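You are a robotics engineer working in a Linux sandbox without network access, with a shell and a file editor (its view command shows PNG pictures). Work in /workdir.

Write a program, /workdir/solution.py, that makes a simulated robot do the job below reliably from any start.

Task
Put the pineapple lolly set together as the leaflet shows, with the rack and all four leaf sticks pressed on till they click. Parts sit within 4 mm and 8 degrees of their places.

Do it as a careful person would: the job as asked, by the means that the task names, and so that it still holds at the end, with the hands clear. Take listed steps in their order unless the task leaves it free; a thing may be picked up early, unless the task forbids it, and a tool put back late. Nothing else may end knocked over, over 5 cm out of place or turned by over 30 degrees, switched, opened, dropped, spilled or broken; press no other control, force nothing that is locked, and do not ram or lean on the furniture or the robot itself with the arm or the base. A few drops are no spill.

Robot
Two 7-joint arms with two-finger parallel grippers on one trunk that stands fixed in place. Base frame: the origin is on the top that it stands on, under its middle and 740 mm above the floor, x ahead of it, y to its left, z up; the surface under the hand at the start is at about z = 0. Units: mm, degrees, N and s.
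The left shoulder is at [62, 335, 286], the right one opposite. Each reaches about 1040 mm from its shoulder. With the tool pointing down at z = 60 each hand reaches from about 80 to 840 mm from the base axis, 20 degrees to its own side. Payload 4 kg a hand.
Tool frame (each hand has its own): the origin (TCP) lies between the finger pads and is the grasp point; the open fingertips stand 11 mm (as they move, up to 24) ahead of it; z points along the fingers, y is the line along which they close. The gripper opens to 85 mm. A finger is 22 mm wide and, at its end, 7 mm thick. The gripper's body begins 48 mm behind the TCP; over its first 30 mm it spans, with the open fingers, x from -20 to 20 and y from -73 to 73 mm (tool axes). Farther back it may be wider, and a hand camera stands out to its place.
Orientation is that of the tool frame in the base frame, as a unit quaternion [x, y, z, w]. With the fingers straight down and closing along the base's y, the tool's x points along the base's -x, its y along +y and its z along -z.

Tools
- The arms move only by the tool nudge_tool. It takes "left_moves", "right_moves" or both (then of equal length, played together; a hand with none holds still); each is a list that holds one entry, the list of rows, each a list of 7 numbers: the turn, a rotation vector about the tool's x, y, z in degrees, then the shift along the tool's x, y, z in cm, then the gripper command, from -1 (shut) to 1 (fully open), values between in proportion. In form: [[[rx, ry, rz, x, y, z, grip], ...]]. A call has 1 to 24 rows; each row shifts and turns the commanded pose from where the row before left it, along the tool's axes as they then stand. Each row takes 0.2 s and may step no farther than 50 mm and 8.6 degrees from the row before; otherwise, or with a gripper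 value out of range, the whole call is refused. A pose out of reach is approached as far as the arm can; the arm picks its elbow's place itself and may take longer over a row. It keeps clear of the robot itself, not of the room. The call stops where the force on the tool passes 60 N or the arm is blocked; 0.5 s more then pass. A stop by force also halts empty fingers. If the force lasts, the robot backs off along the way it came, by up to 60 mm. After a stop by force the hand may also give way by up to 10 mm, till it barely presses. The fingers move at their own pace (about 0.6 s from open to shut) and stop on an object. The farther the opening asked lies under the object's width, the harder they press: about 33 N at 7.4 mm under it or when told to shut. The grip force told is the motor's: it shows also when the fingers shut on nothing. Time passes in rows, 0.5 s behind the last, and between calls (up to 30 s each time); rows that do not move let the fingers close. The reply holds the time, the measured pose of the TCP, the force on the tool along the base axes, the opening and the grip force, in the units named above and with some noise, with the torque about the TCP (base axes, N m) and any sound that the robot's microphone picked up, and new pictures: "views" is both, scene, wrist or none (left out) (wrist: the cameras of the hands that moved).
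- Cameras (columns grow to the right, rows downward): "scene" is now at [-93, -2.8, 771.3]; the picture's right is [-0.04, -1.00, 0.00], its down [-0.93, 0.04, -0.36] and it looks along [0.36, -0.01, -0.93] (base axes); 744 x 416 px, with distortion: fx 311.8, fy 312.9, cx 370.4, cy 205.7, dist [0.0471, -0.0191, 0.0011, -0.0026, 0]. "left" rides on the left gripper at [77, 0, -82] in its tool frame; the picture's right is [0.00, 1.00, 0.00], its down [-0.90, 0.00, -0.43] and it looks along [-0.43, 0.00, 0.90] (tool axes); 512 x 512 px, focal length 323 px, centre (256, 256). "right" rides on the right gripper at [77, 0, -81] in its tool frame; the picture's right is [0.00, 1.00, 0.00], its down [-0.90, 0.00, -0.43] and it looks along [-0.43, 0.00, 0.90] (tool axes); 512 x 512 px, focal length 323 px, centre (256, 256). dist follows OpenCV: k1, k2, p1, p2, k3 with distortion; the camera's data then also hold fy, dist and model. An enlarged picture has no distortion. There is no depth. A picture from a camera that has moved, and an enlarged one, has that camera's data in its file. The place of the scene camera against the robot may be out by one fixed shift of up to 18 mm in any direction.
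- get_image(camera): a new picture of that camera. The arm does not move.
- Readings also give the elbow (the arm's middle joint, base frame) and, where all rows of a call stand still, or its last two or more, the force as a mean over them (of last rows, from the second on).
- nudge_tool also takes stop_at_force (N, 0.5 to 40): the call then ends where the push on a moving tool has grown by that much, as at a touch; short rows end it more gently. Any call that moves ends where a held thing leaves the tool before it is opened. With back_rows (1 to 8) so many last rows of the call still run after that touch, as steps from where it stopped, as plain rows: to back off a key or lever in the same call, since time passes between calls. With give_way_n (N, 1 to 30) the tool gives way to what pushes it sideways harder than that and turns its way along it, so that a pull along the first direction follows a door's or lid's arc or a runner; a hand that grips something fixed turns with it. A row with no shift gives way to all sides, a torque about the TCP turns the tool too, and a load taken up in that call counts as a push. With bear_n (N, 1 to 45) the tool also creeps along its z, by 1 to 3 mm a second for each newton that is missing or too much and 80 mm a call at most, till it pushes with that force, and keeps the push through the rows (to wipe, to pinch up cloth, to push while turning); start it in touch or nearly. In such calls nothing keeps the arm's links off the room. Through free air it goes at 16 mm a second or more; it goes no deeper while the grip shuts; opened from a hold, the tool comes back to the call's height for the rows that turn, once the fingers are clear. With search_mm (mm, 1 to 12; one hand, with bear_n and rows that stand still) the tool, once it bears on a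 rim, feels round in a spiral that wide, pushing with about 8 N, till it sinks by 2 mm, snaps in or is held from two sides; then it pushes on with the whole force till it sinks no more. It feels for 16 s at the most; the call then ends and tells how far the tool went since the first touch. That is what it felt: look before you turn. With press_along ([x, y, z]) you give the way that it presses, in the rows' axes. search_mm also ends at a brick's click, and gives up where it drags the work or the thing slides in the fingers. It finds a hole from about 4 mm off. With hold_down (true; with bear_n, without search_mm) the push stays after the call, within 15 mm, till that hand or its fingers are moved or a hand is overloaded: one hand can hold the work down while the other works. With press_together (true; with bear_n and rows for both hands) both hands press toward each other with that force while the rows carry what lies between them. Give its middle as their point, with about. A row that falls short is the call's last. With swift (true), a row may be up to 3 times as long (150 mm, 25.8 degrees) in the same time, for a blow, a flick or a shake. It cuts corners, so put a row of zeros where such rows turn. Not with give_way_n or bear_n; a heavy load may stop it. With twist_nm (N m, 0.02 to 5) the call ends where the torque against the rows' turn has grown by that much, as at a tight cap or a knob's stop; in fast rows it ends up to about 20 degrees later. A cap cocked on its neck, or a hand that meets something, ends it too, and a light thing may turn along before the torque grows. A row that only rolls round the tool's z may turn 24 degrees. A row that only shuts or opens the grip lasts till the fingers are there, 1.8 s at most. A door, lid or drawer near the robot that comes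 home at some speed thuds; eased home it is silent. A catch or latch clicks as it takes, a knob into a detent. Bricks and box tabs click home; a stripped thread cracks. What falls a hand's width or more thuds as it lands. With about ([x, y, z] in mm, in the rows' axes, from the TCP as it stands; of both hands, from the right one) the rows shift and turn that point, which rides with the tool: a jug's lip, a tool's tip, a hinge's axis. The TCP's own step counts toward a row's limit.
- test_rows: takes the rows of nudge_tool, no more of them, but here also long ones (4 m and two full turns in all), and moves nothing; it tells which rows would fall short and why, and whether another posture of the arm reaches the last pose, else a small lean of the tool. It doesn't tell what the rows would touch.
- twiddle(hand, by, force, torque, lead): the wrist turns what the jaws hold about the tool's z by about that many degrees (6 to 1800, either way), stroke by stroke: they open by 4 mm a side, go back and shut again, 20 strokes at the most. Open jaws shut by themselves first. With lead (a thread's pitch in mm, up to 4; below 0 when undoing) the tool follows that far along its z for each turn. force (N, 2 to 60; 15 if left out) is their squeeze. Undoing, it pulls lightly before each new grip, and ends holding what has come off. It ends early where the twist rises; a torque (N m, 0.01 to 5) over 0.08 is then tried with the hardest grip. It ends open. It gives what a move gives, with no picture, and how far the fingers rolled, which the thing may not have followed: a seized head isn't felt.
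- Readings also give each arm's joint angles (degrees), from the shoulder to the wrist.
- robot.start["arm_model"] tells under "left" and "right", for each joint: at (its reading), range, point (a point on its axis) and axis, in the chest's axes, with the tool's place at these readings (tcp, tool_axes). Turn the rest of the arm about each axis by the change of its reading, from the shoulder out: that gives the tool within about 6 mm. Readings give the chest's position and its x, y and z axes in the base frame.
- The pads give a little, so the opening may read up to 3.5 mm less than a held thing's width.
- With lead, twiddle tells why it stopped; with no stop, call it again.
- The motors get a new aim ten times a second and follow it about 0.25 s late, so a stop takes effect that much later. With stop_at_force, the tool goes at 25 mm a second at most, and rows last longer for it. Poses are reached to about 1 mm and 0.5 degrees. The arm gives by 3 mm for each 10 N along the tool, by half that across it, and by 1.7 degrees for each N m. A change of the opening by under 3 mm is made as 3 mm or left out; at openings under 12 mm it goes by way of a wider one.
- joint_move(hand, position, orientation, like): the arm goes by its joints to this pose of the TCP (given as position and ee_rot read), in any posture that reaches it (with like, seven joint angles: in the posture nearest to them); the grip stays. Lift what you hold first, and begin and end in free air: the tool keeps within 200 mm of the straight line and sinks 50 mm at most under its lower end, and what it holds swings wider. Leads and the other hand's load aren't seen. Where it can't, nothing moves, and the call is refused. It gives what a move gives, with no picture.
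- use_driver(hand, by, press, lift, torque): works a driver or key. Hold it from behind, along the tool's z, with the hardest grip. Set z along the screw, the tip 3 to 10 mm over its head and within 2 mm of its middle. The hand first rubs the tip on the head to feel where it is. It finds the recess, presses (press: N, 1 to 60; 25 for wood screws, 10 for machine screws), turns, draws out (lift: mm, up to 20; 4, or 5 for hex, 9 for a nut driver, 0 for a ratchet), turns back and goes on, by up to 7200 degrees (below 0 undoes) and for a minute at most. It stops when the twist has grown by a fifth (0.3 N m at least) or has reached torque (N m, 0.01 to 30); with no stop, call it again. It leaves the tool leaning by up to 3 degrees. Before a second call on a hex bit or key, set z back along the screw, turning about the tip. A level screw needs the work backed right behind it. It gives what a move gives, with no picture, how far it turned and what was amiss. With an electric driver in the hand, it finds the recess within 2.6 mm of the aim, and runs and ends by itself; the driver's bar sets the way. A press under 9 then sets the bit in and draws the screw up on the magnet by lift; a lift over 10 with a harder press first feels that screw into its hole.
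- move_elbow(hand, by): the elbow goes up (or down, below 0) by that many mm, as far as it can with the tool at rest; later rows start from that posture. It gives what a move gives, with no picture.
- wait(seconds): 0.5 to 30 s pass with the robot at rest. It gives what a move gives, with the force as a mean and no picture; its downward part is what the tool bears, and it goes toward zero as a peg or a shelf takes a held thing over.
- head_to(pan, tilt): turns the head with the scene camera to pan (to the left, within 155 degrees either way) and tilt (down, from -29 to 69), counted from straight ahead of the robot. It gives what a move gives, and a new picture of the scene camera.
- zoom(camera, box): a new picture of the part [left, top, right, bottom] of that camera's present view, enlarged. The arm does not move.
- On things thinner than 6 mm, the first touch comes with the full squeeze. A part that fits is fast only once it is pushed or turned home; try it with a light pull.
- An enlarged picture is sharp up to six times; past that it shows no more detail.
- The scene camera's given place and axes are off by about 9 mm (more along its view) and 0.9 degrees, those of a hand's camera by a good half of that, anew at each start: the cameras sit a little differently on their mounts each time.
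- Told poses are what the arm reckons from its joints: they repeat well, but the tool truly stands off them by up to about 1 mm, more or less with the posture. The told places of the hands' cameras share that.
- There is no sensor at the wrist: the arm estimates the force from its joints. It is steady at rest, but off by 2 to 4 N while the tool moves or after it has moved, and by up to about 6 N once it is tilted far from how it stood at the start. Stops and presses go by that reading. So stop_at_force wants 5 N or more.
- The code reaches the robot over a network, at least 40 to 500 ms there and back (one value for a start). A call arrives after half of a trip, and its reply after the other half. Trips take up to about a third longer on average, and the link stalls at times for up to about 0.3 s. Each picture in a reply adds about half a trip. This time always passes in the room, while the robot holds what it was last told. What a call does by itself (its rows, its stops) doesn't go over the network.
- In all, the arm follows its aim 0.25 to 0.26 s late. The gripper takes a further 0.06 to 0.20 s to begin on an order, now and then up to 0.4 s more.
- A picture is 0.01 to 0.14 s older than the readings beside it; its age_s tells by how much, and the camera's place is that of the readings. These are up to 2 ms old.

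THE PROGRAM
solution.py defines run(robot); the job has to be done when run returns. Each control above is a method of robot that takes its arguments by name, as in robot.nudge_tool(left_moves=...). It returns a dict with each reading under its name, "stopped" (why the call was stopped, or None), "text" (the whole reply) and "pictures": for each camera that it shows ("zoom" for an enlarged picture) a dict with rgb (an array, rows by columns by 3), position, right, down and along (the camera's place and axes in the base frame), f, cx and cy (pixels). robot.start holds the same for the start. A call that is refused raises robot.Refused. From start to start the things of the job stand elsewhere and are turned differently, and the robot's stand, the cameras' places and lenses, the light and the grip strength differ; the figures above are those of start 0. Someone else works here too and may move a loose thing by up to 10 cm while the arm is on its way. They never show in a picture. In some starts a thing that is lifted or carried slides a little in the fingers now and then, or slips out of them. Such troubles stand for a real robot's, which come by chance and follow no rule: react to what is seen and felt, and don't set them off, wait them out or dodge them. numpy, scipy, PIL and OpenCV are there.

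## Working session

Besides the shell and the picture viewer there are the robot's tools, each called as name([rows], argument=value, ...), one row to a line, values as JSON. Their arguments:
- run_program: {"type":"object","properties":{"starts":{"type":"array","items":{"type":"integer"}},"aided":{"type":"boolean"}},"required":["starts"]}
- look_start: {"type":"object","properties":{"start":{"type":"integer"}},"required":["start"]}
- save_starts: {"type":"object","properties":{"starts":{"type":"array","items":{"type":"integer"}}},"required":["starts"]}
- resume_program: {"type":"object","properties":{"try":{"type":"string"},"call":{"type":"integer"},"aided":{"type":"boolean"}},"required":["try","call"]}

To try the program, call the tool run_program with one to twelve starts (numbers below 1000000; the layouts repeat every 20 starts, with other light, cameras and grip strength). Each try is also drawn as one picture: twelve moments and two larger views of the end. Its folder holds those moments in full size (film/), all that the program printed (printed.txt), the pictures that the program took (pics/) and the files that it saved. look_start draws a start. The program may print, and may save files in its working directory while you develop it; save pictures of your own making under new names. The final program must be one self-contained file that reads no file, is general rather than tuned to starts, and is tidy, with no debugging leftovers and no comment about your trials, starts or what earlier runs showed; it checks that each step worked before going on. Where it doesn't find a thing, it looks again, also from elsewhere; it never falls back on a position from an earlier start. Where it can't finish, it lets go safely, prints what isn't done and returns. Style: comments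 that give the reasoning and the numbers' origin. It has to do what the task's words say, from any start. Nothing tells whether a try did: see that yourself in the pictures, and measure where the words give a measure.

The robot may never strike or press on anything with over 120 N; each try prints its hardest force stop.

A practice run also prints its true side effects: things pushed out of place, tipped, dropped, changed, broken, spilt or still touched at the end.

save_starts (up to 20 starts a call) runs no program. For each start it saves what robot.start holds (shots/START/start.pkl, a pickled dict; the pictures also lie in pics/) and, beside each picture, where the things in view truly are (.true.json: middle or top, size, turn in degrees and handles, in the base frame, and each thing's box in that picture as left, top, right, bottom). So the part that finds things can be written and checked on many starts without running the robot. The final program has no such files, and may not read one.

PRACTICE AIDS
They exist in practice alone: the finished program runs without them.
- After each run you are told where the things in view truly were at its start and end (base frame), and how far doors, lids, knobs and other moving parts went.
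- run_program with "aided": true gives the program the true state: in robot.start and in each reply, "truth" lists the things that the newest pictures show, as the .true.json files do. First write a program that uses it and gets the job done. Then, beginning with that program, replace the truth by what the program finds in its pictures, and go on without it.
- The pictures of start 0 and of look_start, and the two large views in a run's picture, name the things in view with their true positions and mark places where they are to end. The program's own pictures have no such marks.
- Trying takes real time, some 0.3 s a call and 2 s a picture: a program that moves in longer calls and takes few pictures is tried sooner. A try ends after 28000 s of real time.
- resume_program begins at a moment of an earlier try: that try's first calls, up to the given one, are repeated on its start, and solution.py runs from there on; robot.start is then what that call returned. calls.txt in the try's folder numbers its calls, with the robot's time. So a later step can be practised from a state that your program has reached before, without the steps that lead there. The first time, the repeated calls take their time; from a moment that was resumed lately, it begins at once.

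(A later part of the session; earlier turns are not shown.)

View /workdir/tmp/sheet0.jpg

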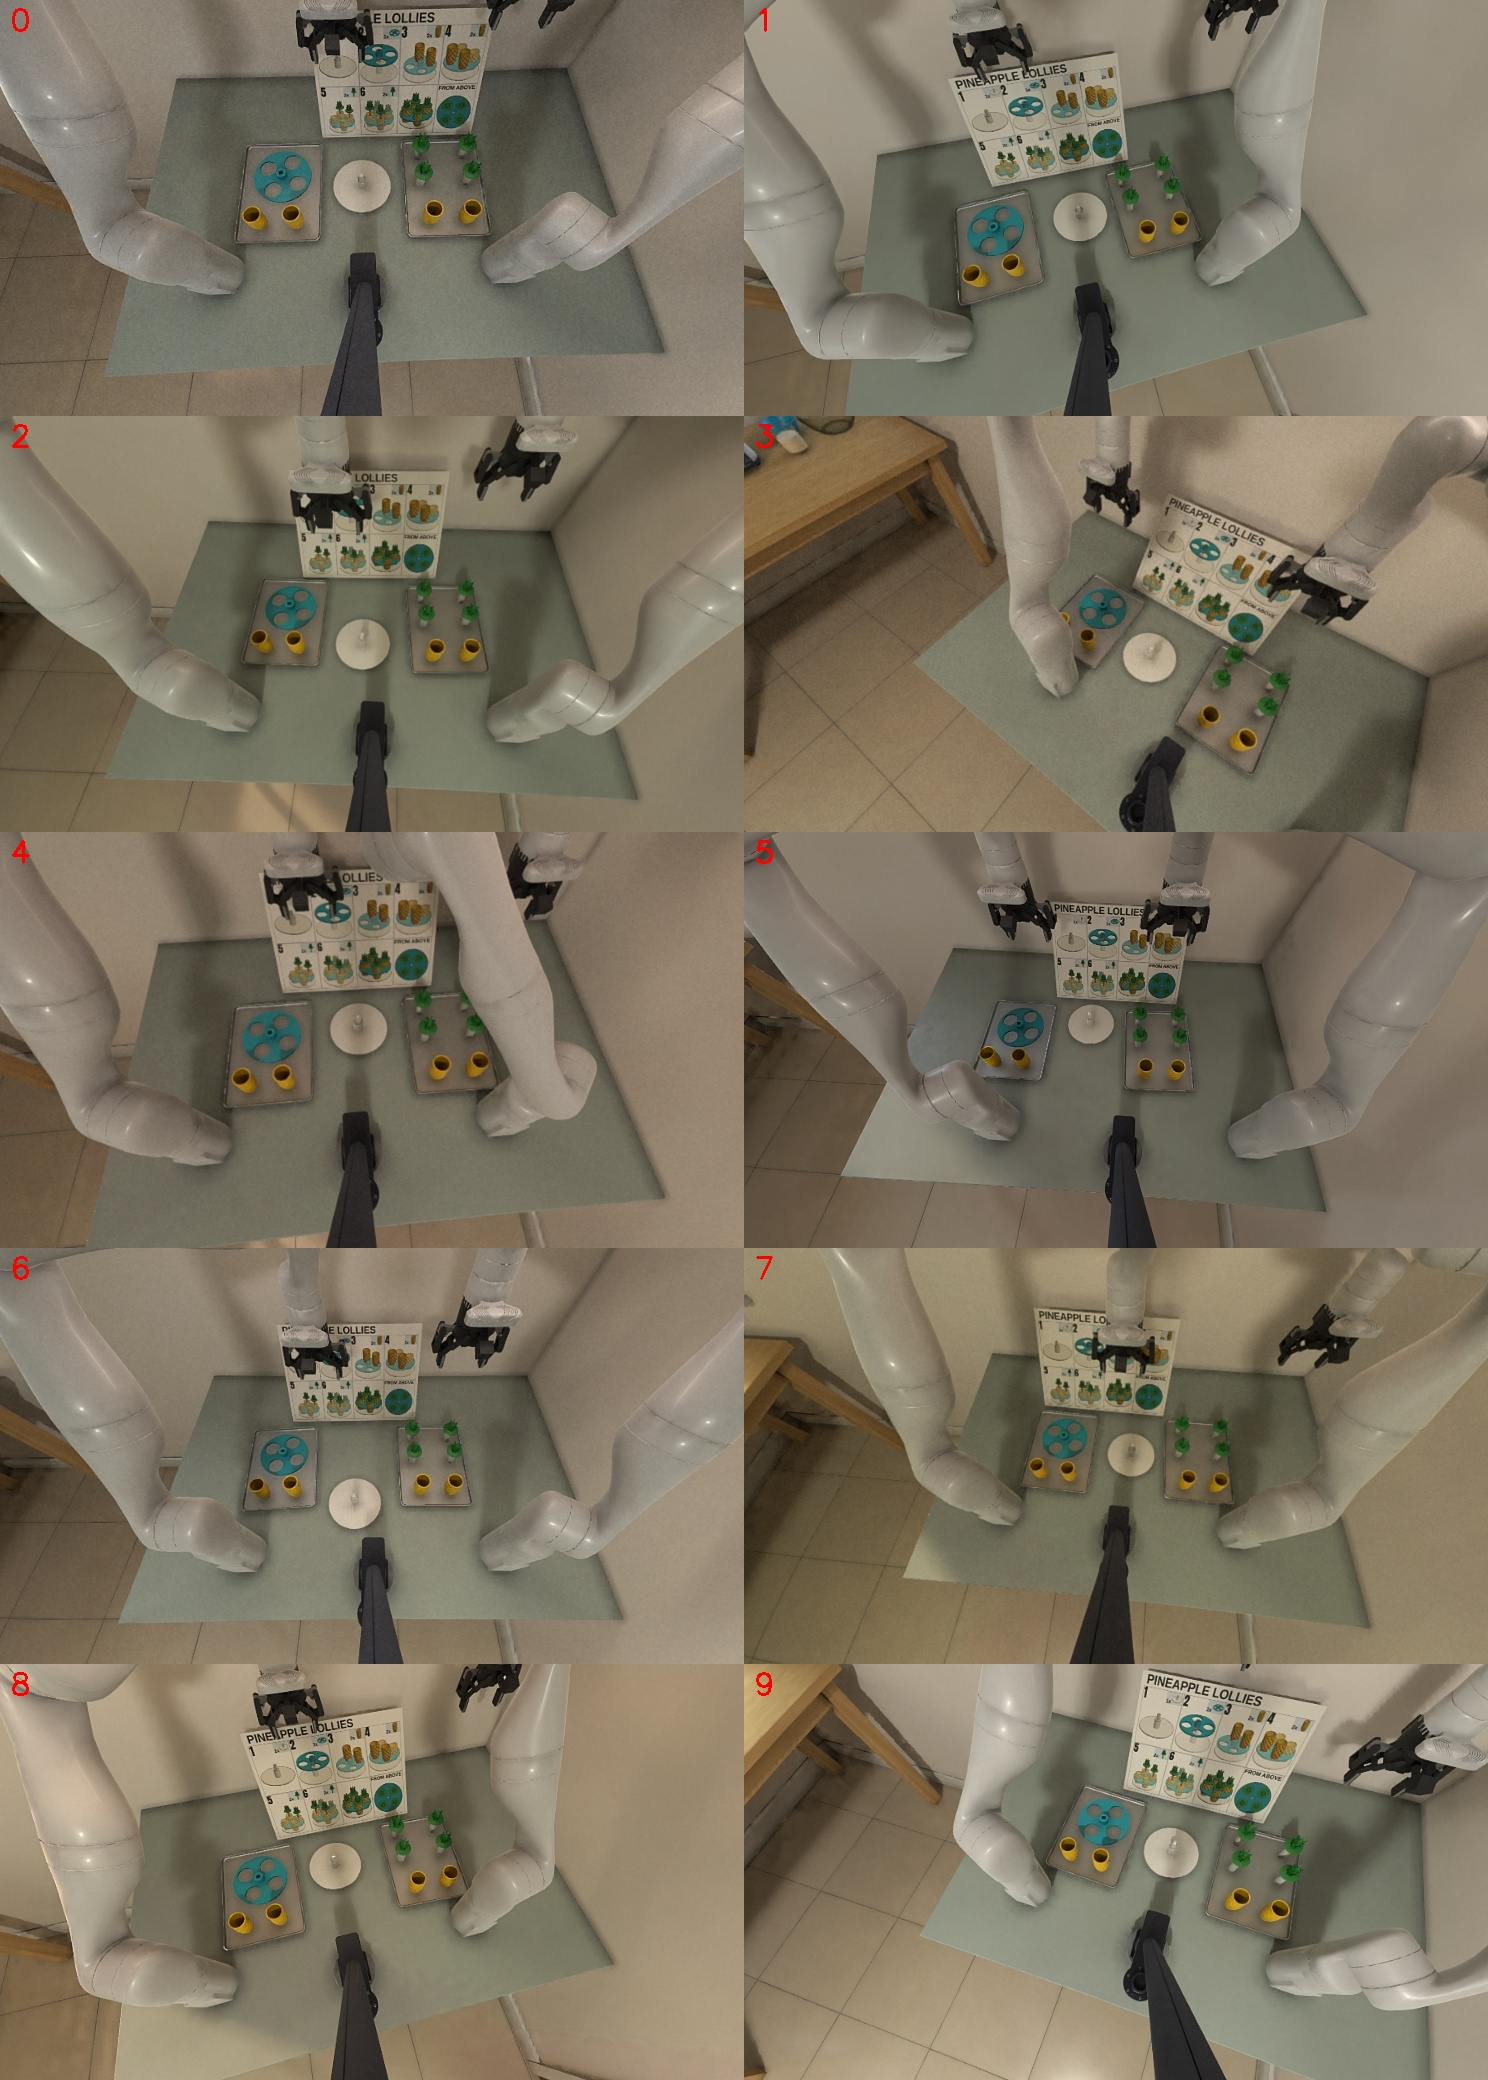

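```bash
cd /workdir; cat > solution.py <<'E'
import numpy as np
def run(robot):
    r=robot.zoom(camera='scene', box=[370,0,590,160])
    print(r['text'])
    print({k:v for k,v in r['pictures']['zoom'].items() if k!='rgb'}, r['pictures']['zoom']['rgb'].shape)
    for b in ([385,15,485,85],[475,25,580,100],[375,65,475,135],[465,85,560,155],[290,110,410,230],[385,140,470,220],[450,140,570,270]):
        r=robot.zoom(camera='scene', box=b)
E
```

```text
(no output)
```

run_program(starts=[9], aided=true)

```text
start 9: the program ran to its end; ended at 3 s after 8 calls; force stops 0; side effects: none; picture: runs/002_start9/film.png
truly, at the start (base frame, mm): lolly stand middle [274.0, 7.0, 35.0], turned -94.0 degrees; lolly mould middle [178.0, 267.0, 40.0], turned -92.0 degrees; lolly mould middle [174.0, 177.0, 40.0], turned -92.0 degrees; lolly mould middle [180.0, -177.0, 40.0], turned -90.0 degrees; lolly mould middle [179.0, -267.0, 40.0], turned -90.0 degrees; lolly rack middle [308.0, 217.0, 16.0], turned -77.0 degrees; leaf stick middle [360.0, -163.0, 56.0], turned -90.0 degrees; leaf stick middle [359.0, -283.0, 56.0], turned -90.0 degrees; leaf stick middle [282.0, -163.0, 56.0], turned -90.0 degrees; leaf stick middle [281.0, -283.0, 56.0], turned -90.0 degrees; leaflet middle [536.0, -10.0, 133.0], turned -89.0 degrees; baking tray middle [270.0, -222.0, 29.0], turned -90.0 degrees
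truly, at the end (base frame, mm): lolly stand middle [274.0, 7.0, 35.0], turned -94.0 degrees; lolly mould middle [178.0, 267.0, 40.0], turned -92.0 degrees; lolly mould middle [174.0, 177.0, 40.0], turned -92.0 degrees; lolly mould middle [180.0, -177.0, 40.0], turned -90.0 degrees; lolly mould middle [179.0, -267.0, 40.0], turned -90.0 degrees; lolly rack middle [308.0, 217.0, 16.0], turned -77.0 degrees; leaf stick middle [360.0, -163.0, 56.0], turned -90.0 degrees; leaf stick middle [359.0, -283.0, 56.0], turned -90.0 degrees; leaf stick middle [282.0, -163.0, 56.0], turned -90.0 degrees; leaf stick middle [281.0, -283.0, 56.0], turned -90.0 degrees; leaflet middle [536.0, -10.0, 133.0], turned -89.0 degrees; baking tray middle [270.0, -222.0, 29.0], turned -90.0 degrees
2.66 times; it has an f, cx and cy of its own
{'position': array([-96.6,  21.8, 771.3]), 'right': array([ 0.3253, -0.9456,  0.    ]), 'down': array([-0.8813, -0.3032, -0.3624]), 'along': array([ 0.3426,  0.1179, -0.932 ]), 'f': 784.0, 'cx': 84.5, 'cy': 536.5, 'age_s': 0.036} (417, 744, 3)
```

```bash
cd /workdir; ls -R runs/002_start9; cat runs/002_start9/calls.txt
```

```text
runs/002_start9:
calls.txt
film
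film.png
pics
printed.txt
solution.py

runs/002_start9/film:
00_0s.png
01_0s.png
02_0s.png
03_0s.png
04_0s.png
05_0s.png
06_3s.png
07_3s.png
08_3s.png
09_3s.png
10_3s.png
11_3s.png

runs/002_start9/pics:
000_left.json
000_left.png
000_right.json
000_right.png
000_scene.json
000_scene.png
001_zoom.json
001_zoom.png
002_zoom.json
002_zoom.png
003_zoom.json
003_zoom.png
004_zoom.json
004_zoom.png
005_zoom.json
005_zoom.png
006_zoom.json
006_zoom.png
007_zoom.json
007_zoom.png
008_zoom.json
008_zoom.png
1 0.1 s zoom
2 0.5 s zoom
3 0.8 s zoom
4 1.2 s zoom
5 1.5 s zoom
6 1.9 s zoom
7 2.2 s zoom
8 2.6 s zoom
```

```bash
cd /workdir; cat > mont.py <<'E'
import sys,cv2,numpy as np
def mont(files,out,cols=2,w=None):
    ims=[cv2.imread(f) if isinstance(f,str) else f for f in files]
    if w: ims=[cv2.resize(i,(w,int(i.shape[0]*w/i.shape[1])),interpolation=cv2.INTER_AREA) for i in ims]
    H=max(i.shape[0] for i in ims); W=max(i.shape[1] for i in ims)
    rows=(len(ims)+cols-1)//cols
    o=np.zeros((rows*H,cols*W,3),np.uint8)
    for k,i in enumerate(ims):
        o[k//cols*H:k//cols*H+i.shape[0],k%cols*W:k%cols*W+i.shape[1]]=i
    cv2.imwrite(out,o)
if __name__=='__main__':
    mont(sys.argv[4:],sys.argv[1],int(sys.argv[2]),int(sys.argv[3]) or None)
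E
python3 mont.py tmp/m.jpg 2 0 runs/002_start9/pics/00[2-5]_zoom.png;python3 mont.py tmp/m2.jpg 2 0 runs/002_start9/pics/00[1678]_zoom.png
```

```text
(no output)
```

View /workdir/tmp/m.jpg

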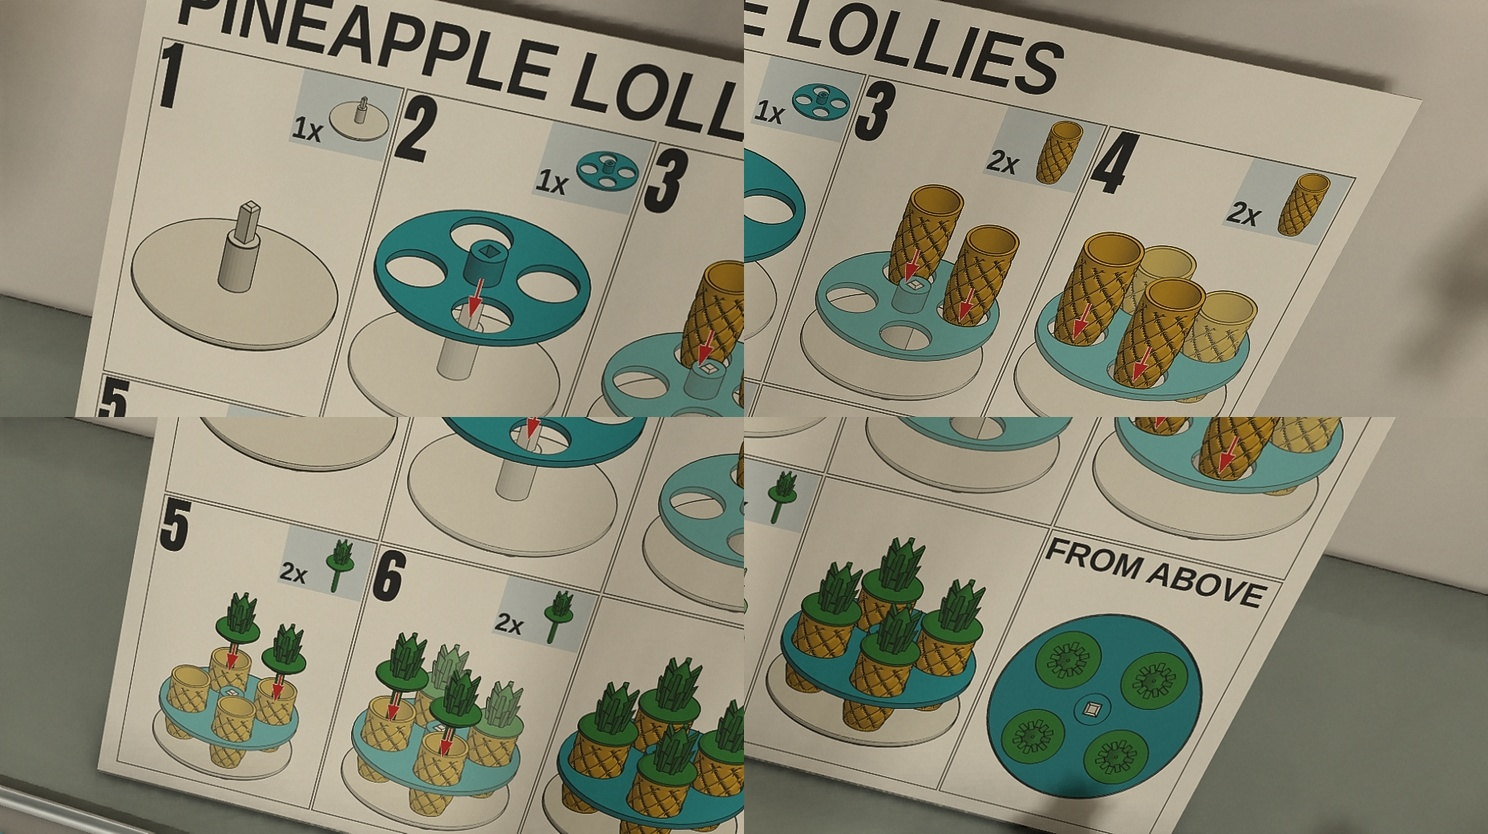

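View /workdir/tmp/m2.jpg

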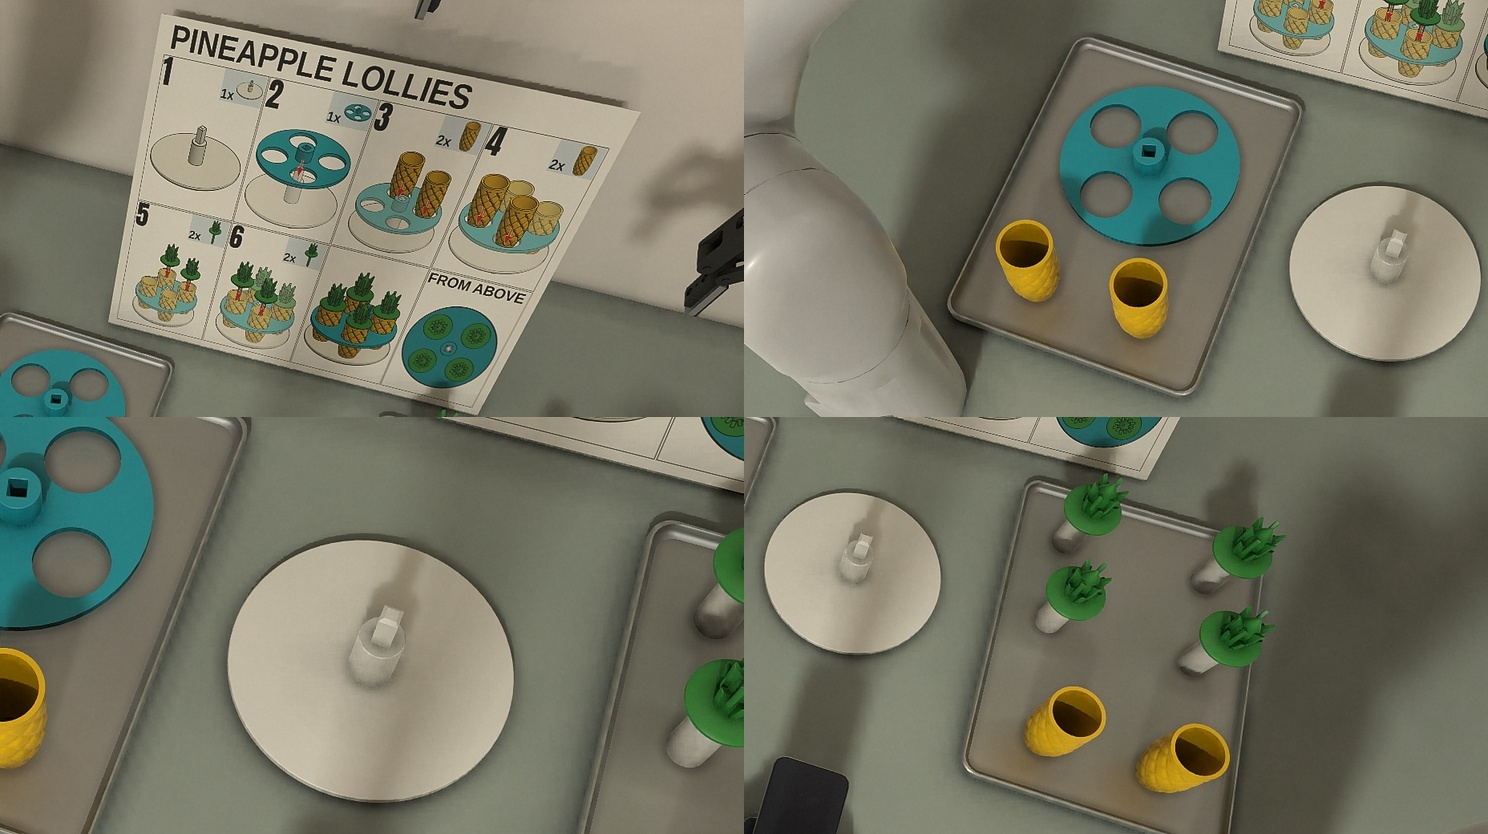

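```bash
cd /workdir; cat > /tmp/c.py <<'E'
import pickle,numpy as np
for s in range(20):
    st=pickle.load(open(f'shots/{s}/start.pkl','rb'))
    p=st['pictures']
    print(s,st['left_joint angles'],st['right_joint angles'],[ (k,p[k]['f'],p[k]['cx'],p[k]['cy'],'dist' in p[k],p[k]['rgb'].shape[:2]) for k in ('left','right')],st['chest position'],st['left_ee_rot'])
E
python3 /tmp/c.py
cat > probe_lib.py <<'E'
import numpy as np, pickle
from scipy.spatial.transform import Rotation as Rot
def tool(yaw=0,pitch=0):
    # yaw about base z, pitch about tool y
    return Rot.from_euler('z',yaw,degrees=True)*Rot.from_quat([0,1,0,0])*Rot.from_euler('y',pitch,degrees=True)
class B:
    def __init__(s,robot):
        s.r=robot; s.last=robot.start; s.g={'left':1,'right':1}; s.log=[]
    def pose(s,h): return np.array(s.last[h+'_position']),Rot.from_quat(s.last[h+'_ee_rot'])
    def rows(s,h,p,R,step=30,n=None):
        p0,R0=s.pose(h); p=np.array(p,float)
        rv=(R0.inv()*R).as_rotvec()
        n=n or max(1,int(np.ceil(max(np.linalg.norm(p-p0)/step,np.degrees(np.linalg.norm(rv))/8))))
        rows=[]
        for i in range(n):
            Ri=R0*Rot.from_rotvec(rv*i/n)
            rows.append([*np.degrees(rv/n),*(Ri.inv().apply((p-p0)/n)/10),s.g[h]])
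        return [[float(x) for x in r] for r in rows]
    def go(s,h,p,R,step=30,**kw):
        rows=s.rows(h,p,R,step)
        for i in range(0,len(rows),24):
            s.last=s.r.nudge_tool(**{h+'_moves':[rows[i:i+24]]},**kw)
        p1,R1=s.pose(h)
        print('go',h,np.round(p,1),'err',np.round(p1-p,1),np.round((R.inv()*R1).as_rotvec(degrees=True),2),s.last['stopped'],s.last[h+'_joint angles'],s.last[h+'_force'])
        return s.last
    def grip(s,h,g):
        s.g[h]=g
        s.last=s.r.nudge_tool(**{h+'_moves':[[[0,0,0,0,0,0,g]]]})
        print('grip',h,g,s.last[h+'_width'],s.last[h+'_grasp_force'],s.last['stopped'])
    def pic(s,h,box=None,tag=''):
        r=s.r.get_image(camera=h) if box is None else s.r.zoom(camera=h,box=box)
        pc=r['pictures'][h if box is None else 'zoom']
        s.log.append(dict(tag=tag,h=h,pic=pc,p=s.pose(h)[0] if h!='scene' else None,q=s.last[h+'_ee_rot'] if h!='scene' else None,truth=r.get('truth'),box=box))
        return r
    def save(s): pickle.dump(s.log,open('log.pkl','wb'))
E
cat probe_lib.py > solution.py; cat >> solution.py <<'E'
def run(robot):
    b=B(robot)
    print(robot.start['truth'])
    b.go('right',[430,-400,350],tool())
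    S=np.array([274,7,0.])
    b.go('left',[400,35,350],tool())
    b.go('left',S+[40,0,170],tool()); r=b.pic('left'); print(r['text']); print(r.keys())
    print(b.last['text'])
    b.pic('left',[171,100,341,270])
    b.go('left',S+[0,0,130],tool(-45)); b.pic('left'); b.pic('left',[171,200,341,370])
    b.go('left',S+[0,0,130],tool(45)); b.pic('left'); b.pic('left',[171,200,341,370])
    rows=b.rows('left',[178,267,100],tool(0))
    r=robot.test_rows(left_moves=[rows]); print(r)
    rows=b.rows('left',[308,217,100],tool(170),step=50)
    r=robot.test_rows(left_moves=[rows]); print(r['text'])
    b.go('left',[345,217,140],tool(0)); b.pic('left'); b.pic('left',[171,100,341,270])
    b.save()
E
```

```text
0 [23.8, 29.1, -20.2, 79.1, 10.1, 73.5, 135.5] [-47.9, 33.6, -86.7, 87.8, 33.5, 89.9, 141.8] [('left', 323.2, 256.0, 256.0, False, (512, 512)), ('right', 323.2, 256.0, 256.0, False, (512, 512))] [-0.0, -0.1, 285.9] [0.0, 1.0, 0.0, 0.0]
1 [13.4, 36.3, -30.7, 60.3, 17.5, 87.6, 140.1] [19.8, 27.9, 60.1, 76.5, -23.9, 88.6, -142.2] [('left', 323.2, 256.0, 256.0, False, (512, 512)), ('right', 323.2, 256.0, 256.0, False, (512, 512))] [-0.2, 0.1, 285.8] [-0.001, 1.0, -0.001, 0.0]
2 [24.7, 12.0, -17.0, 88.8, 3.5, 79.7, 138.0] [-35.8, 32.3, -76.0, 82.9, 31.2, 88.6, 141.3] [('left', 323.2, 256.0, 256.0, False, (512, 512)), ('right', 323.2, 256.0, 256.0, False, (512, 512))] [-0.2, -0.2, 285.8] [0.0, 1.0, 0.0, 0.0]
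3 [18.7, 13.4, 40.5, 102.4, -9.3, 67.7, -155.4] [33.4, 15.7, -10.6, 87.5, 2.9, 77.2, 135.8] [('left', 323.2, 256.0, 256.0, False, (512, 512)), ('right', 323.2, 256.0, 256.0, False, (512, 512))] [0.1, -0.1, 285.7] [0.0, 1.0, 0.0, 0.0]
4 [23.6, 25.5, -16.2, 79.7, 7.1, 75.8, 139.9] [-128.3, -43.5, -76.8, 101.3, -42.2, 90.7, -124.4] [('left', 323.2, 256.0, 256.0, False, (512, 512)), ('right', 323.2, 256.0, 256.0, False, (512, 512))] [0.0, -0.1, 285.7] [0.0, 1.0, 0.0, 0.0]
5 [-33.9, 28.7, -65.4, 89.4, 26.4, 79.0, 146.1] [19.1, 22.5, -19.5, 77.4, 7.3, 81.2, 141.4] [('left', 323.2, 256.0, 256.0, False, (512, 512)), ('right', 323.2, 256.0, 256.0, False, (512, 512))] [0.1, -0.1, 285.9] [0.0, 1.0, 0.0, 0.0]
6 [1.9, 22.3, -36.2, 90.6, 13.7, 71.6, 139.7] [-30.4, 22.2, -71.5, 90.3, 21.2, 82.8, 137.5] [('left', 323.2, 256.0, 256.0, False, (512, 512)), ('right', 323.2, 256.0, 256.0, False, (512, 512))] [0.1, -0.1, 286.0] [0.0, 1.0, 0.0, 0.0]
7 [26.1, 22.0, -26.0, 87.6, 9.9, 72.7, 126.6] [18.5, 19.0, 44.9, 97.5, -14.2, 69.4, -150.1] [('left', 323.2, 256.0, 256.0, False, (512, 512)), ('right', 323.2, 256.0, 256.0, False, (512, 512))] [-0.1, -0.2, 285.8] [0.0, 1.0, 0.0, -0.001]
8 [26.8, 40.4, -15.7, 53.6, 10.1, 87.1, 140.7] [12.1, 33.3, 50.9, 77.9, -25.6, 80.6, -141.9] [('left', 323.2, 256.0, 256.0, False, (512, 512)), ('right', 323.2, 256.0, 256.0, False, (512, 512))] [-0.0, -0.0, 285.8] [0.0, 1.0, 0.0, 0.0]
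9 [25.0, 38.0, -16.4, 45.2, 10.2, 97.7, 143.4] [-52.8, 45.4, -94.0, 102.8, 45.6, 83.8, 130.8] [('left', 323.2, 256.0, 256.0, False, (512, 512)), ('right', 323.2, 256.0, 256.0, False, (512, 512))] [0.2, 0.0, 286.0] [0.0, 1.0, 0.0, 0.001]
10 [-34.4, 27.6, -65.1, 88.5, 25.3, 80.0, 147.5] [7.2, 23.7, -31.5, 89.8, 12.9, 70.1, 139.0] [('left', 323.2, 256.0, 256.0, False, (512, 512)), ('right', 323.2, 256.0, 256.0, False, (512, 512))] [0.1, -0.1, 285.8] [0.0, 1.0, 0.0, 0.0]
11 [0.0, 23.7, -42.7, 84.5, 16.2, 78.1, 136.4] [-35.4, 31.3, -74.9, 81.9, 30.2, 89.2, 142.4] [('left', 323.2, 256.0, 256.0, False, (512, 512)), ('right', 323.2, 256.0, 256.0, False, (512, 512))] [-0.2, 0.0, 285.9] [0.0, 1.0, 0.0, 0.0]
12 [17.4, 37.0, -26.0, 58.9, 15.3, 87.1, 140.7] [114.2, -39.5, 75.4, 98.7, 38.1, 92.4, 139.0] [('left', 323.2, 256.0, 256.0, False, (512, 512)), ('right', 323.2, 256.0, 256.0, False, (512, 512))] [-0.1, 0.1, 285.6] [0.001, 1.0, -0.001, 0.0]
13 [30.0, 39.4, -7.5, 41.7, 4.8, 99.1, 144.9] [33.3, 17.0, 60.8, 86.1, -14.8, 85.6, -152.6] [('left', 323.2, 256.0, 256.0, False, (512, 512)), ('right', 323.2, 256.0, 256.0, False, (512, 512))] [0.0, 0.0, 285.8] [-0.001, 1.0, 0.0, 0.0]
14 [-3.3, 21.0, -38.1, 96.3, 13.8, 67.5, 141.8] [-25.9, 31.4, -61.8, 86.8, 28.0, 78.5, 141.9] [('left', 323.2, 256.0, 256.0, False, (512, 512)), ('right', 323.2, 256.0, 256.0, False, (512, 512))] [-0.1, -0.2, 285.7] [0.0, 1.0, 0.0, 0.0]
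15 [21.9, 37.8, -21.8, 48.6, 13.3, 95.5, 141.9] [113.8, -31.5, 67.9, 100.7, 29.1, 91.8, 132.0] [('left', 323.2, 256.0, 256.0, False, (512, 512)), ('right', 323.2, 256.0, 256.0, False, (512, 512))] [0.1, -0.0, 285.8] [0.0, 1.0, 0.0, 0.0]
16 [22.7, 36.0, -16.5, 50.7, 9.6, 94.4, 144.6] [9.9, 26.9, 46.9, 86.5, -20.0, 75.2, -141.0] [('left', 323.2, 256.0, 256.0, False, (512, 512)), ('right', 323.2, 256.0, 256.0, False, (512, 512))] [-0.1, -0.0, 285.8] [0.001, 1.0, 0.0, 0.0]
17 [21.9, 26.6, -20.2, 79.4, 9.1, 75.5, 137.3] [-51.8, 42.5, -93.3, 98.9, 42.5, 85.7, 133.2] [('left', 323.2, 256.0, 256.0, False, (512, 512)), ('right', 323.2, 256.0, 256.0, False, (512, 512))] [-0.1, -0.1, 285.8] [-0.003, 1.0, -0.002, 0.001]
18 [23.3, 36.6, -15.9, 54.7, 9.5, 89.7, 143.8] [120.9, -41.4, 78.5, 98.0, 40.4, 91.4, 135.1] [('left', 323.2, 256.0, 256.0, False, (512, 512)), ('right', 323.2, 256.0, 256.0, False, (512, 512))] [-0.0, -0.1, 285.8] [0.0, 1.0, 0.0, 0.0]
19 [-9.0, 14.1, -35.9, 98.2, 8.7, 70.5, 151.0] [-25.8, 32.7, -67.4, 80.2, 29.8, 86.4, 140.1] [('left', 323.2, 256.0, 256.0, False, (512, 512)), ('right', 323.2, 256.0, 256.0, False, (512, 512))] [-0.0, -0.1, 285.8] [0.0, 1.0, 0.0, 0.0]
```

run_program(starts=[9], aided=true)

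```text
start 9: the program ran to its end; ended at 17 s after 16 calls; force stops 0; side effects: none; picture: runs/003_start9/film.png
truly, at the start (base frame, mm): lolly stand middle [274.0, 7.0, 35.0], turned -94.0 degrees; lolly mould middle [178.0, 267.0, 40.0], turned -92.0 degrees; lolly mould middle [174.0, 177.0, 40.0], turned -92.0 degrees; lolly mould middle [180.0, -177.0, 40.0], turned -90.0 degrees; lolly mould middle [179.0, -267.0, 40.0], turned -90.0 degrees; lolly rack middle [308.0, 217.0, 16.0], turned -77.0 degrees; leaf stick middle [360.0, -163.0, 56.0], turned -90.0 degrees; leaf stick middle [359.0, -283.0, 56.0], turned -90.0 degrees; leaf stick middle [282.0, -163.0, 56.0], turned -90.0 degrees; leaf stick middle [281.0, -283.0, 56.0], turned -90.0 degrees; leaflet middle [536.0, -10.0, 133.0], turned -89.0 degrees; baking tray middle [270.0, -222.0, 29.0], turned -90.0 degrees
truly, at the end (base frame, mm): lolly stand middle [274.0, 7.0, 35.0], turned -94.0 degrees; lolly mould middle [178.0, 267.0, 40.0], turned -92.0 degrees; lolly mould middle [174.0, 177.0, 40.0], turned -92.0 degrees; lolly mould middle [180.0, -177.0, 40.0], turned -90.0 degrees; lolly mould middle [179.0, -267.0, 40.0], turned -90.0 degrees; lolly rack middle [308.0, 217.0, 16.0], turned -77.0 degrees; leaf stick middle [360.0, -163.0, 56.0], turned -90.0 degrees; leaf stick middle [359.0, -283.0, 56.0], turned -90.0 degrees; leaf stick middle [282.0, -163.0, 56.0], turned -90.0 degrees; leaf stick middle [281.0, -283.0, 56.0], turned -90.0 degrees; baking tray middle [266.0, 218.0, 6.0], turned -92.0 degrees; leaflet middle [536.0, -10.0, 133.0], turned -89.0 degrees; baking tray middle [270.0, -222.0, 29.0], turned -90.0 degrees
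None, 'text': 'left hand would fall short: row 8, 9, 10 (row 8: joint 4 at its end (1 is at the shoulder); short by 25.0 mm and 4.0 degrees; no clear posture reaches the last pose from here; it does with the tool turned by [0.0, 15.0, 0.0] degrees about the base axes)', 'left hand would fall short': 'row 8, 9, 10 (row 8: joint 4 at its end (1 is at the shoulder); short by 25.0 mm and 4.0 degrees; no clear posture reaches the last pose from here; it does with the tool turned by [0.0, 15.0, 0.0] degrees about the base axes)', 'truth': [{'name': 'lolly stand', 'centre': [274.0, 7.0, 35.0], 'size': [152.0, 152.0, 70.0], 'yaw': -94.0, 'tilt': 0, 'foot_top_z': [0.0, 70.0]}, {'name': 'lolly mould', 'centre': [178.0, 267.0, 40.0], 'size': [42.0, 42.0, 72.0], 'yaw': -92.0, 'tilt': 0, 'foot_top_z': [4.0, 76.0]}, {'name': 'lolly mould', 'centre': [174.0, 177.0, 40.0], 'size': [42.0, 42.0, 72.0], 'yaw': -92.0, 'tilt': 0, 'foot_top_z': [4.0, 76.0]}, {'name': 'lolly mould', 'centre': [180.0, -177.0, 40.0], 'size': [42.0, 42.0, 72.0], 'yaw': -90.0, 'tilt': 0, 'foot_top_z': [4.0, 76.0]}, {'name': 'lolly mould', 'centre': [179.0, -267.0, 40.0], 'size': [42.0, 42.0, 72.0], 'yaw': -90.0, 'tilt': 0, 'foot_top_z': [4.0, 76.0]}, {'name': 'lolly rack', 'centre': [308.0, 217.0, 16.0], 'size': [150.0, 150.0, 24.0], 'yaw': -77.0, 'tilt': 0, 'foot_top_z': [4.0, 28.0]}, {'name': 'leaf stick', 'centre': [360.0, -163.0, 56.0], 'size': [46.0, 46.0, 95.0], 'yaw': -90.0, 'tilt': 0, 'foot_top_z': [8.0, 103.0]}, {'name': 'leaf stick', 'centre': [359.0, -283.0, 56.0], 'size': [46.0, 46.0, 95.0], 'yaw': -90.0, 'tilt': 0, 'foot_top_z': [8.0, 103.0]}, {'name': 'leaf stick', 'centre': [282.0, -163.0, 56.0], 'size': [46.0, 46.0, 95.0], 'yaw': -90.0, 'tilt': 0, 'foot_top_z': [8.0, 103.0]}, {'name': 'leaf stick',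 'centre': [281.0, -283.0, 56.0], 'size': [46.0, 46.0, 95.0], 'yaw': -90.0, 'tilt': 0, 'foot_top_z': [8.0, 103.0]}, {'name': 'baking tray', 'centre': [266.0, 218.0, 6.0], 'size': [210.0, 280.0, 12.0], 'yaw': -92.0, 'tilt': 0, 'foot_top_z': [0.0, 12.0]}, {'name': 'leaflet', 'centre': [536.0, -10.0, 133.0], 'size': [420.0, 193.0, 265.0], 'yaw': -89.0, 'tilt': 0, 'foot_top_z': [0.0, 265.0]}, {'name': 'baking tray', 'centre': [270.0, -222.0, 29.0], 'size': [210.0, 280.0, 58.0], 'yaw': -90.0, 'tilt': 0, 'foot_top_z': [0.0, 58.0]}], 'pictures': {}}
every row is in reach
go left [345 217 140] err [ 0.4  0.3 -0.7] [0.34 0.   0.23] None [8.3, 15.7, -15.3, 125.6, 6.2, 39.2, 152.2] [-2.3, -0.7, -1.6]
```

```bash
cd /workdir; cut -c1-260 runs/003_start9/printed.txt | grep -v "^\[{" | head -60; ls runs/003_start9 runs/003_start9/pics | grep -v json;  python3 mont.py tmp/m.jpg 4 384 runs/003_start9/pics/0{0[1-9],1*}_{left,zoom}.png 2>/dev/null
```

```text
go right [ 430 -400  350] err [-0.8 -0.4  0.1] [-0.11  0.    0.11] None [-62.1, 42.1, -101.7, 87.3, 41.8, 99.7, 145.1] [1.0, 0.6, 0.2]
go left [400  35 350] err [-0.8  0.4  0.8] [ 0.   -0.23  0.11] None [27.3, 20.1, -20.5, 75.1, 7.1, 85.8, 133.0] [-0.9, 0.9, 0.4]
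go left [314.   7. 170.] err [ 0.3 -0.8 -0.2] [ 0.   -0.11  0.11] None [36.9, 24.6, -20.4, 104.6, 10.7, 52.6, 117.9] [-2.1, 0.0, 0.0]
taken
dict_keys(['stopped', 'text', 'taken', 'truth', 'pictures'])
clock: 5.8
left_position: [314.3, 6.2, 169.8]
left_ee_rot: [0.001, 1.0, 0.0, 0.001]
left_force: [-2.1, 0.0, 0.0]
left_moment: [0.04, -0.3, 0.22]
left_width: 85.1
left_grasp_force: 0.0
left_joint angles: [36.9, 24.6, -20.4, 104.6, 10.7, 52.6, 117.9]
left_elbow: [202.0, 230.0, 668.8]
right_position: [429.3, -400.1, 349.9]
right_ee_rot: [0.001, 1.0, 0.0, 0.0]
right_force: [0.9, 0.7, 0.1]
right_moment: [-0.15, 0.19, -0.12]
right_width: 85.1
right_grasp_force: 0.1
right_joint angles: [-62.0, 42.1, -101.6, 87.4, 41.8, 99.7, 145.0]
right_elbow: [178.9, -581.0, 601.9]
left joints allow a turn about the tool's z of: [110.0, -360.0]
chest position: [0.2, 0.0, 286.0]
chest axes: [[1.0, 0.0, 0.0], [0.0, 1.0, 0.0], [0.0, 0.0, 1.0]]
head pan, tilt: [19.0, 68.8]
go left [274.   7. 130.] err [-0.6 -0.6  0.6] [ 0.3   0.12 -0.23] None [32.6, 28.3, -32.4, 111.7, 20.3, 45.6, 148.5] [-2.2, 1.5, 0.2]
go left [274.   7. 130.] err [0.4 0.2 0.4] [-0.17 -0.19 -0.03] None [51.1, 24.7, -7.1, 112.2, 4.5, 43.5, 74.2] [-0.2, -0.8, -0.3]
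{'stopped': None, 'text': 'left hand would fall short: row 8, 9, 10 (row 8: joint 4 at its end (1 is at the shoulder); short by 25.0 mm and 4.0 degrees; no clear posture reaches the last pose from here; it does with the tool turned by [0.0, 15.0, 0.0] degrees 
every row is in reach
go left [345 217 140] err [ 0.4  0.3 -0.7] [0.34 0.   0.23] None [8.3, 15.7, -15.3, 125.6, 6.2, 39.2, 152.2] [-2.3, -0.7, -1.6]
runs/003_start9:
calls.txt
film
film.png
log.pkl
pics
printed.txt
solution.py

runs/003_start9/pics:
000_left.png
000_right.png
000_scene.png
005_left.png
006_zoom.png
008_left.png
009_zoom.png
012_left.png
013_zoom.png
017_left.png
018_zoom.png
```

```bash
cd /workdir; P=runs/003_start9/pics; python3 mont.py tmp/m.jpg 4 384 $P/005_left.png $P/008_left.png $P/012_left.png $P/017_left.png $P/006_zoom.png $P/009_zoom.png $P/013_zoom.png $P/018_zoom.png; cat $P/006_zoom.json $P/005_left.json
```

```text
{"position": [237.4, 7.1, 251.7], "right": [0.0013, 1.0, -0.0021], "down": [0.9026, -0.0003, 0.4304], "along": [0.4304, -0.0024, -0.9026], "f": 973.4, "cx": 256.0, "cy": 469.8, "age_s": 0.042}{"position": [237.4, 7.1, 251.7], "right": [0.0015, 1.0, -0.0015], "down": [0.9026, -0.0007, 0.4304], "along": [0.4304, -0.002, -0.9026], "f": 323.2, "cx": 256.0, "cy": 256.0, "age_s": 0.037}
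```

View /workdir/tmp/m.jpg

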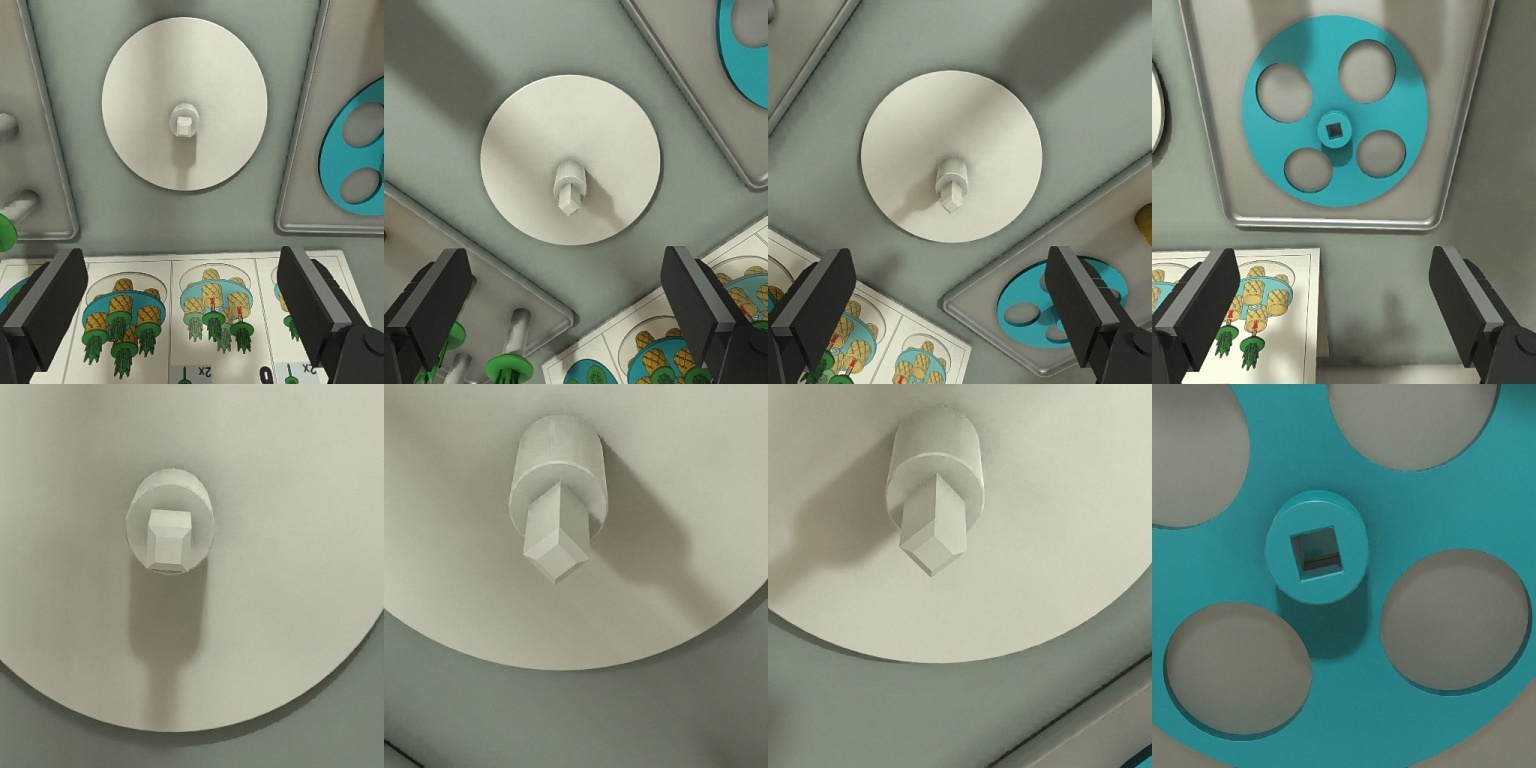

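```bash
cd /workdir; cat probe_lib.py > solution.py; cat >> solution.py <<'E'
def aim(b,h,P,half):
    r=b.pic(h); c=r['pictures'][h]
    d=np.array(P)-c['position']; z=d@c['along']
    u=c['cx']+c['f']*(d@c['right'])/z; v=c['cy']+c['f']*(d@c['down'])/z
    k=c['f']*half/z
    box=[int(max(0,u-k)),int(max(0,v-k)),int(min(512,u+k)),int(min(512,v+k))]
    b.pic(h,box)
def run(robot):
    b=B(robot)
    b.go('right',[430,-350,400],tool())
    b.go('left',[400,35,350],tool())
    b.go('left',[330,35,250],tool(-90))
    b.go('left',[274,70,110],tool(-90,-45)); aim(b,'left',[274,7,40],45)
    b.go('left',[274,70,150],tool(-90,-45))
    b.go('left',[282,-90,130],tool(-90,-45)); aim(b,'left',[282,-163,65],50); aim(b,'left',[180,-177,40],50)
    b.go('left',[190,-100,130],tool(-90,-45)); aim(b,'left',[180,-177,40],50)
    b.go('left',[282,-90,180],tool(-90,-45))
    b.go('left',[282,-230,160],tool(-90,0)); aim(b,'left',[282,-163,65],35)
    b.go('left',[200,-240,160],tool(-90,0)); aim(b,'left',[180,-177,76],35)
    b.save()
E
cat > /tmp/d.py <<'E'
import pickle,numpy as np,cv2
for s in [0,3,5,8,13,16]:
    st=pickle.load(open(f'shots/{s}/start.pkl','rb')); c=st['pictures']['scene']
    X,Y=np.meshgrid(np.arange(900,-400,-5.),np.arange(900,-1000,-5.),indexing='ij')
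    P=np.stack([X,Y,0*X],-1).reshape(-1,3)
    R=np.array([c['right'],c['down'],c['along']])
    K=np.array([[c['f'],0,c['cx']],[0,c['fy'],c['cy']],[0,0,1]])
    uv,_=cv2.projectPoints((P-c['position'])@R.T,np.zeros(3),np.zeros(3),K,c['dist'])
    uv=uv.reshape(*X.shape,2).astype(np.float32)
    im=cv2.remap(c['rgb'][:,:,::-1],uv[...,0],uv[...,1],cv2.INTER_LINEAR)
    for y in (-600,-700,-800,0): cv2.line(im,((900-y)//5,0),((900-y)//5,260),(0,0,255),1)
    for x in (600,700,0): cv2.line(im,(0,(900-x)//5),(380,(900-x)//5),(0,0,255),1)
    cv2.imwrite(f'tmp/top{s}.png',im)
E
python3 /tmp/d.py; python3 mont.py tmp/m.jpg 3 0 tmp/top*.png
```

```text
(no output)
```

run_program(starts=[9])

```text
start 9: the program ran to its end; ended at 24 s after 22 calls; force stops 0; side effects: none; picture: runs/004_start9/film.png
truly, at the start (base frame, mm): lolly stand middle [274.0, 7.0, 35.0], turned -94.0 degrees; lolly mould middle [178.0, 267.0, 40.0], turned -92.0 degrees; lolly mould middle [174.0, 177.0, 40.0], turned -92.0 degrees; lolly mould middle [180.0, -177.0, 40.0], turned -90.0 degrees; lolly mould middle [179.0, -267.0, 40.0], turned -90.0 degrees; lolly rack middle [308.0, 217.0, 16.0], turned -77.0 degrees; leaf stick middle [360.0, -163.0, 56.0], turned -90.0 degrees; leaf stick middle [359.0, -283.0, 56.0], turned -90.0 degrees; leaf stick middle [282.0, -163.0, 56.0], turned -90.0 degrees; leaf stick middle [281.0, -283.0, 56.0], turned -90.0 degrees; leaflet middle [536.0, -10.0, 133.0], turned -89.0 degrees; baking tray middle [270.0, -222.0, 29.0], turned -90.0 degrees
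truly, at the end (base frame, mm): lolly stand middle [274.0, 7.0, 35.0], turned -94.0 degrees; lolly mould middle [178.0, 267.0, 40.0], turned -92.0 degrees; lolly mould middle [174.0, 177.0, 40.0], turned -92.0 degrees; lolly mould middle [180.0, -177.0, 40.0], turned -90.0 degrees; lolly mould middle [179.0, -267.0, 40.0], turned -90.0 degrees; lolly rack middle [308.0, 217.0, 16.0], turned -77.0 degrees; leaf stick middle [360.0, -163.0, 56.0], turned -90.0 degrees; leaf stick middle [359.0, -283.0, 56.0], turned -90.0 degrees; leaf stick middle [282.0, -163.0, 56.0], turned -90.0 degrees; leaf stick middle [281.0, -283.0, 56.0], turned -90.0 degrees; baking tray middle [270.0, -222.0, 29.0], turned -90.0 degrees; leaflet middle [536.0, -10.0, 133.0], turned -89.0 degrees
go right [ 430 -350  400] err [-1.9 -1.4 -2.7] [0.   0.34 0.11] None [-54.7, 37.3, -101.0, 80.1, 37.8, 104.8, 142.0] [1.4, 0.7, 0.5]
go left [400  35 350] err [-0.3 -0.1  0.1] [ 0.   -0.23  0.11] None [27.3, 20.2, -20.5, 75.1, 7.1, 85.7, 133.0] [-1.1, 0.7, 0.1]
go left [330  35 250] err [0.3 0.  0.5] [ 0.08  0.08 -0.08] None [-0.9, 46.6, -90.7, 97.1, 46.7, 85.7, 175.2] [-1.1, -0.3, 0.4]
go left [274  70 110] err [ 3.6 -2.   8.8] [0.36 2.54 0.03] None [-34.5, 68.3, -86.3, 145.1, 103.3, 31.3, 146.3] [-2.0, 0.0, 2.7]
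go left [274  70 150] err [ 1.8 -0.5  0.7] [0.18 0.1  0.01] None [-39.3, 63.3, -89.7, 144.6, 93.8, 25.4, 153.2] [-2.8, -0.8, 0.3]
go left [282 -90 130] err [-0.4 -0.5 -0.5] [-0.21 -0.08 -0.09] None [-5.6, 71.9, -86.1, 132.1, 116.0, 41.9, 124.6] [-1.6, -1.5, 1.2]
go left [ 190 -100  130] err [-0.4  0.5  0.5] [-0.03 -0.26 -0.07] None [9.9, 72.3, -89.3, 141.4, 125.3, 58.9, 101.2] [-3.1, 0.7, 0.8]
go left [282 -90 180] err [ 0.  -0.7  0.6] [ 0.09 -0.05  0.22] None [-8.1, 65.3, -92.4, 129.2, 101.4, 39.8, 132.9] [-1.2, 0.0, 0.3]
go left [ 282 -230  160] err [ 0.1  0.5 -1.4] [ 0.32  0.49 -0.32] None [43.1, 66.2, -76.0, 60.6, 62.2, 90.7, 168.9] [-1.9, -0.4, 0.7]
go left [ 200 -240  160] err [ 0.1  0.8 -1.1] [-0.49  0.    0.16] None [48.9, 64.8, -76.3, 66.2, 62.1, 88.8, 158.4] [-2.2, -0.1, -0.4]
```

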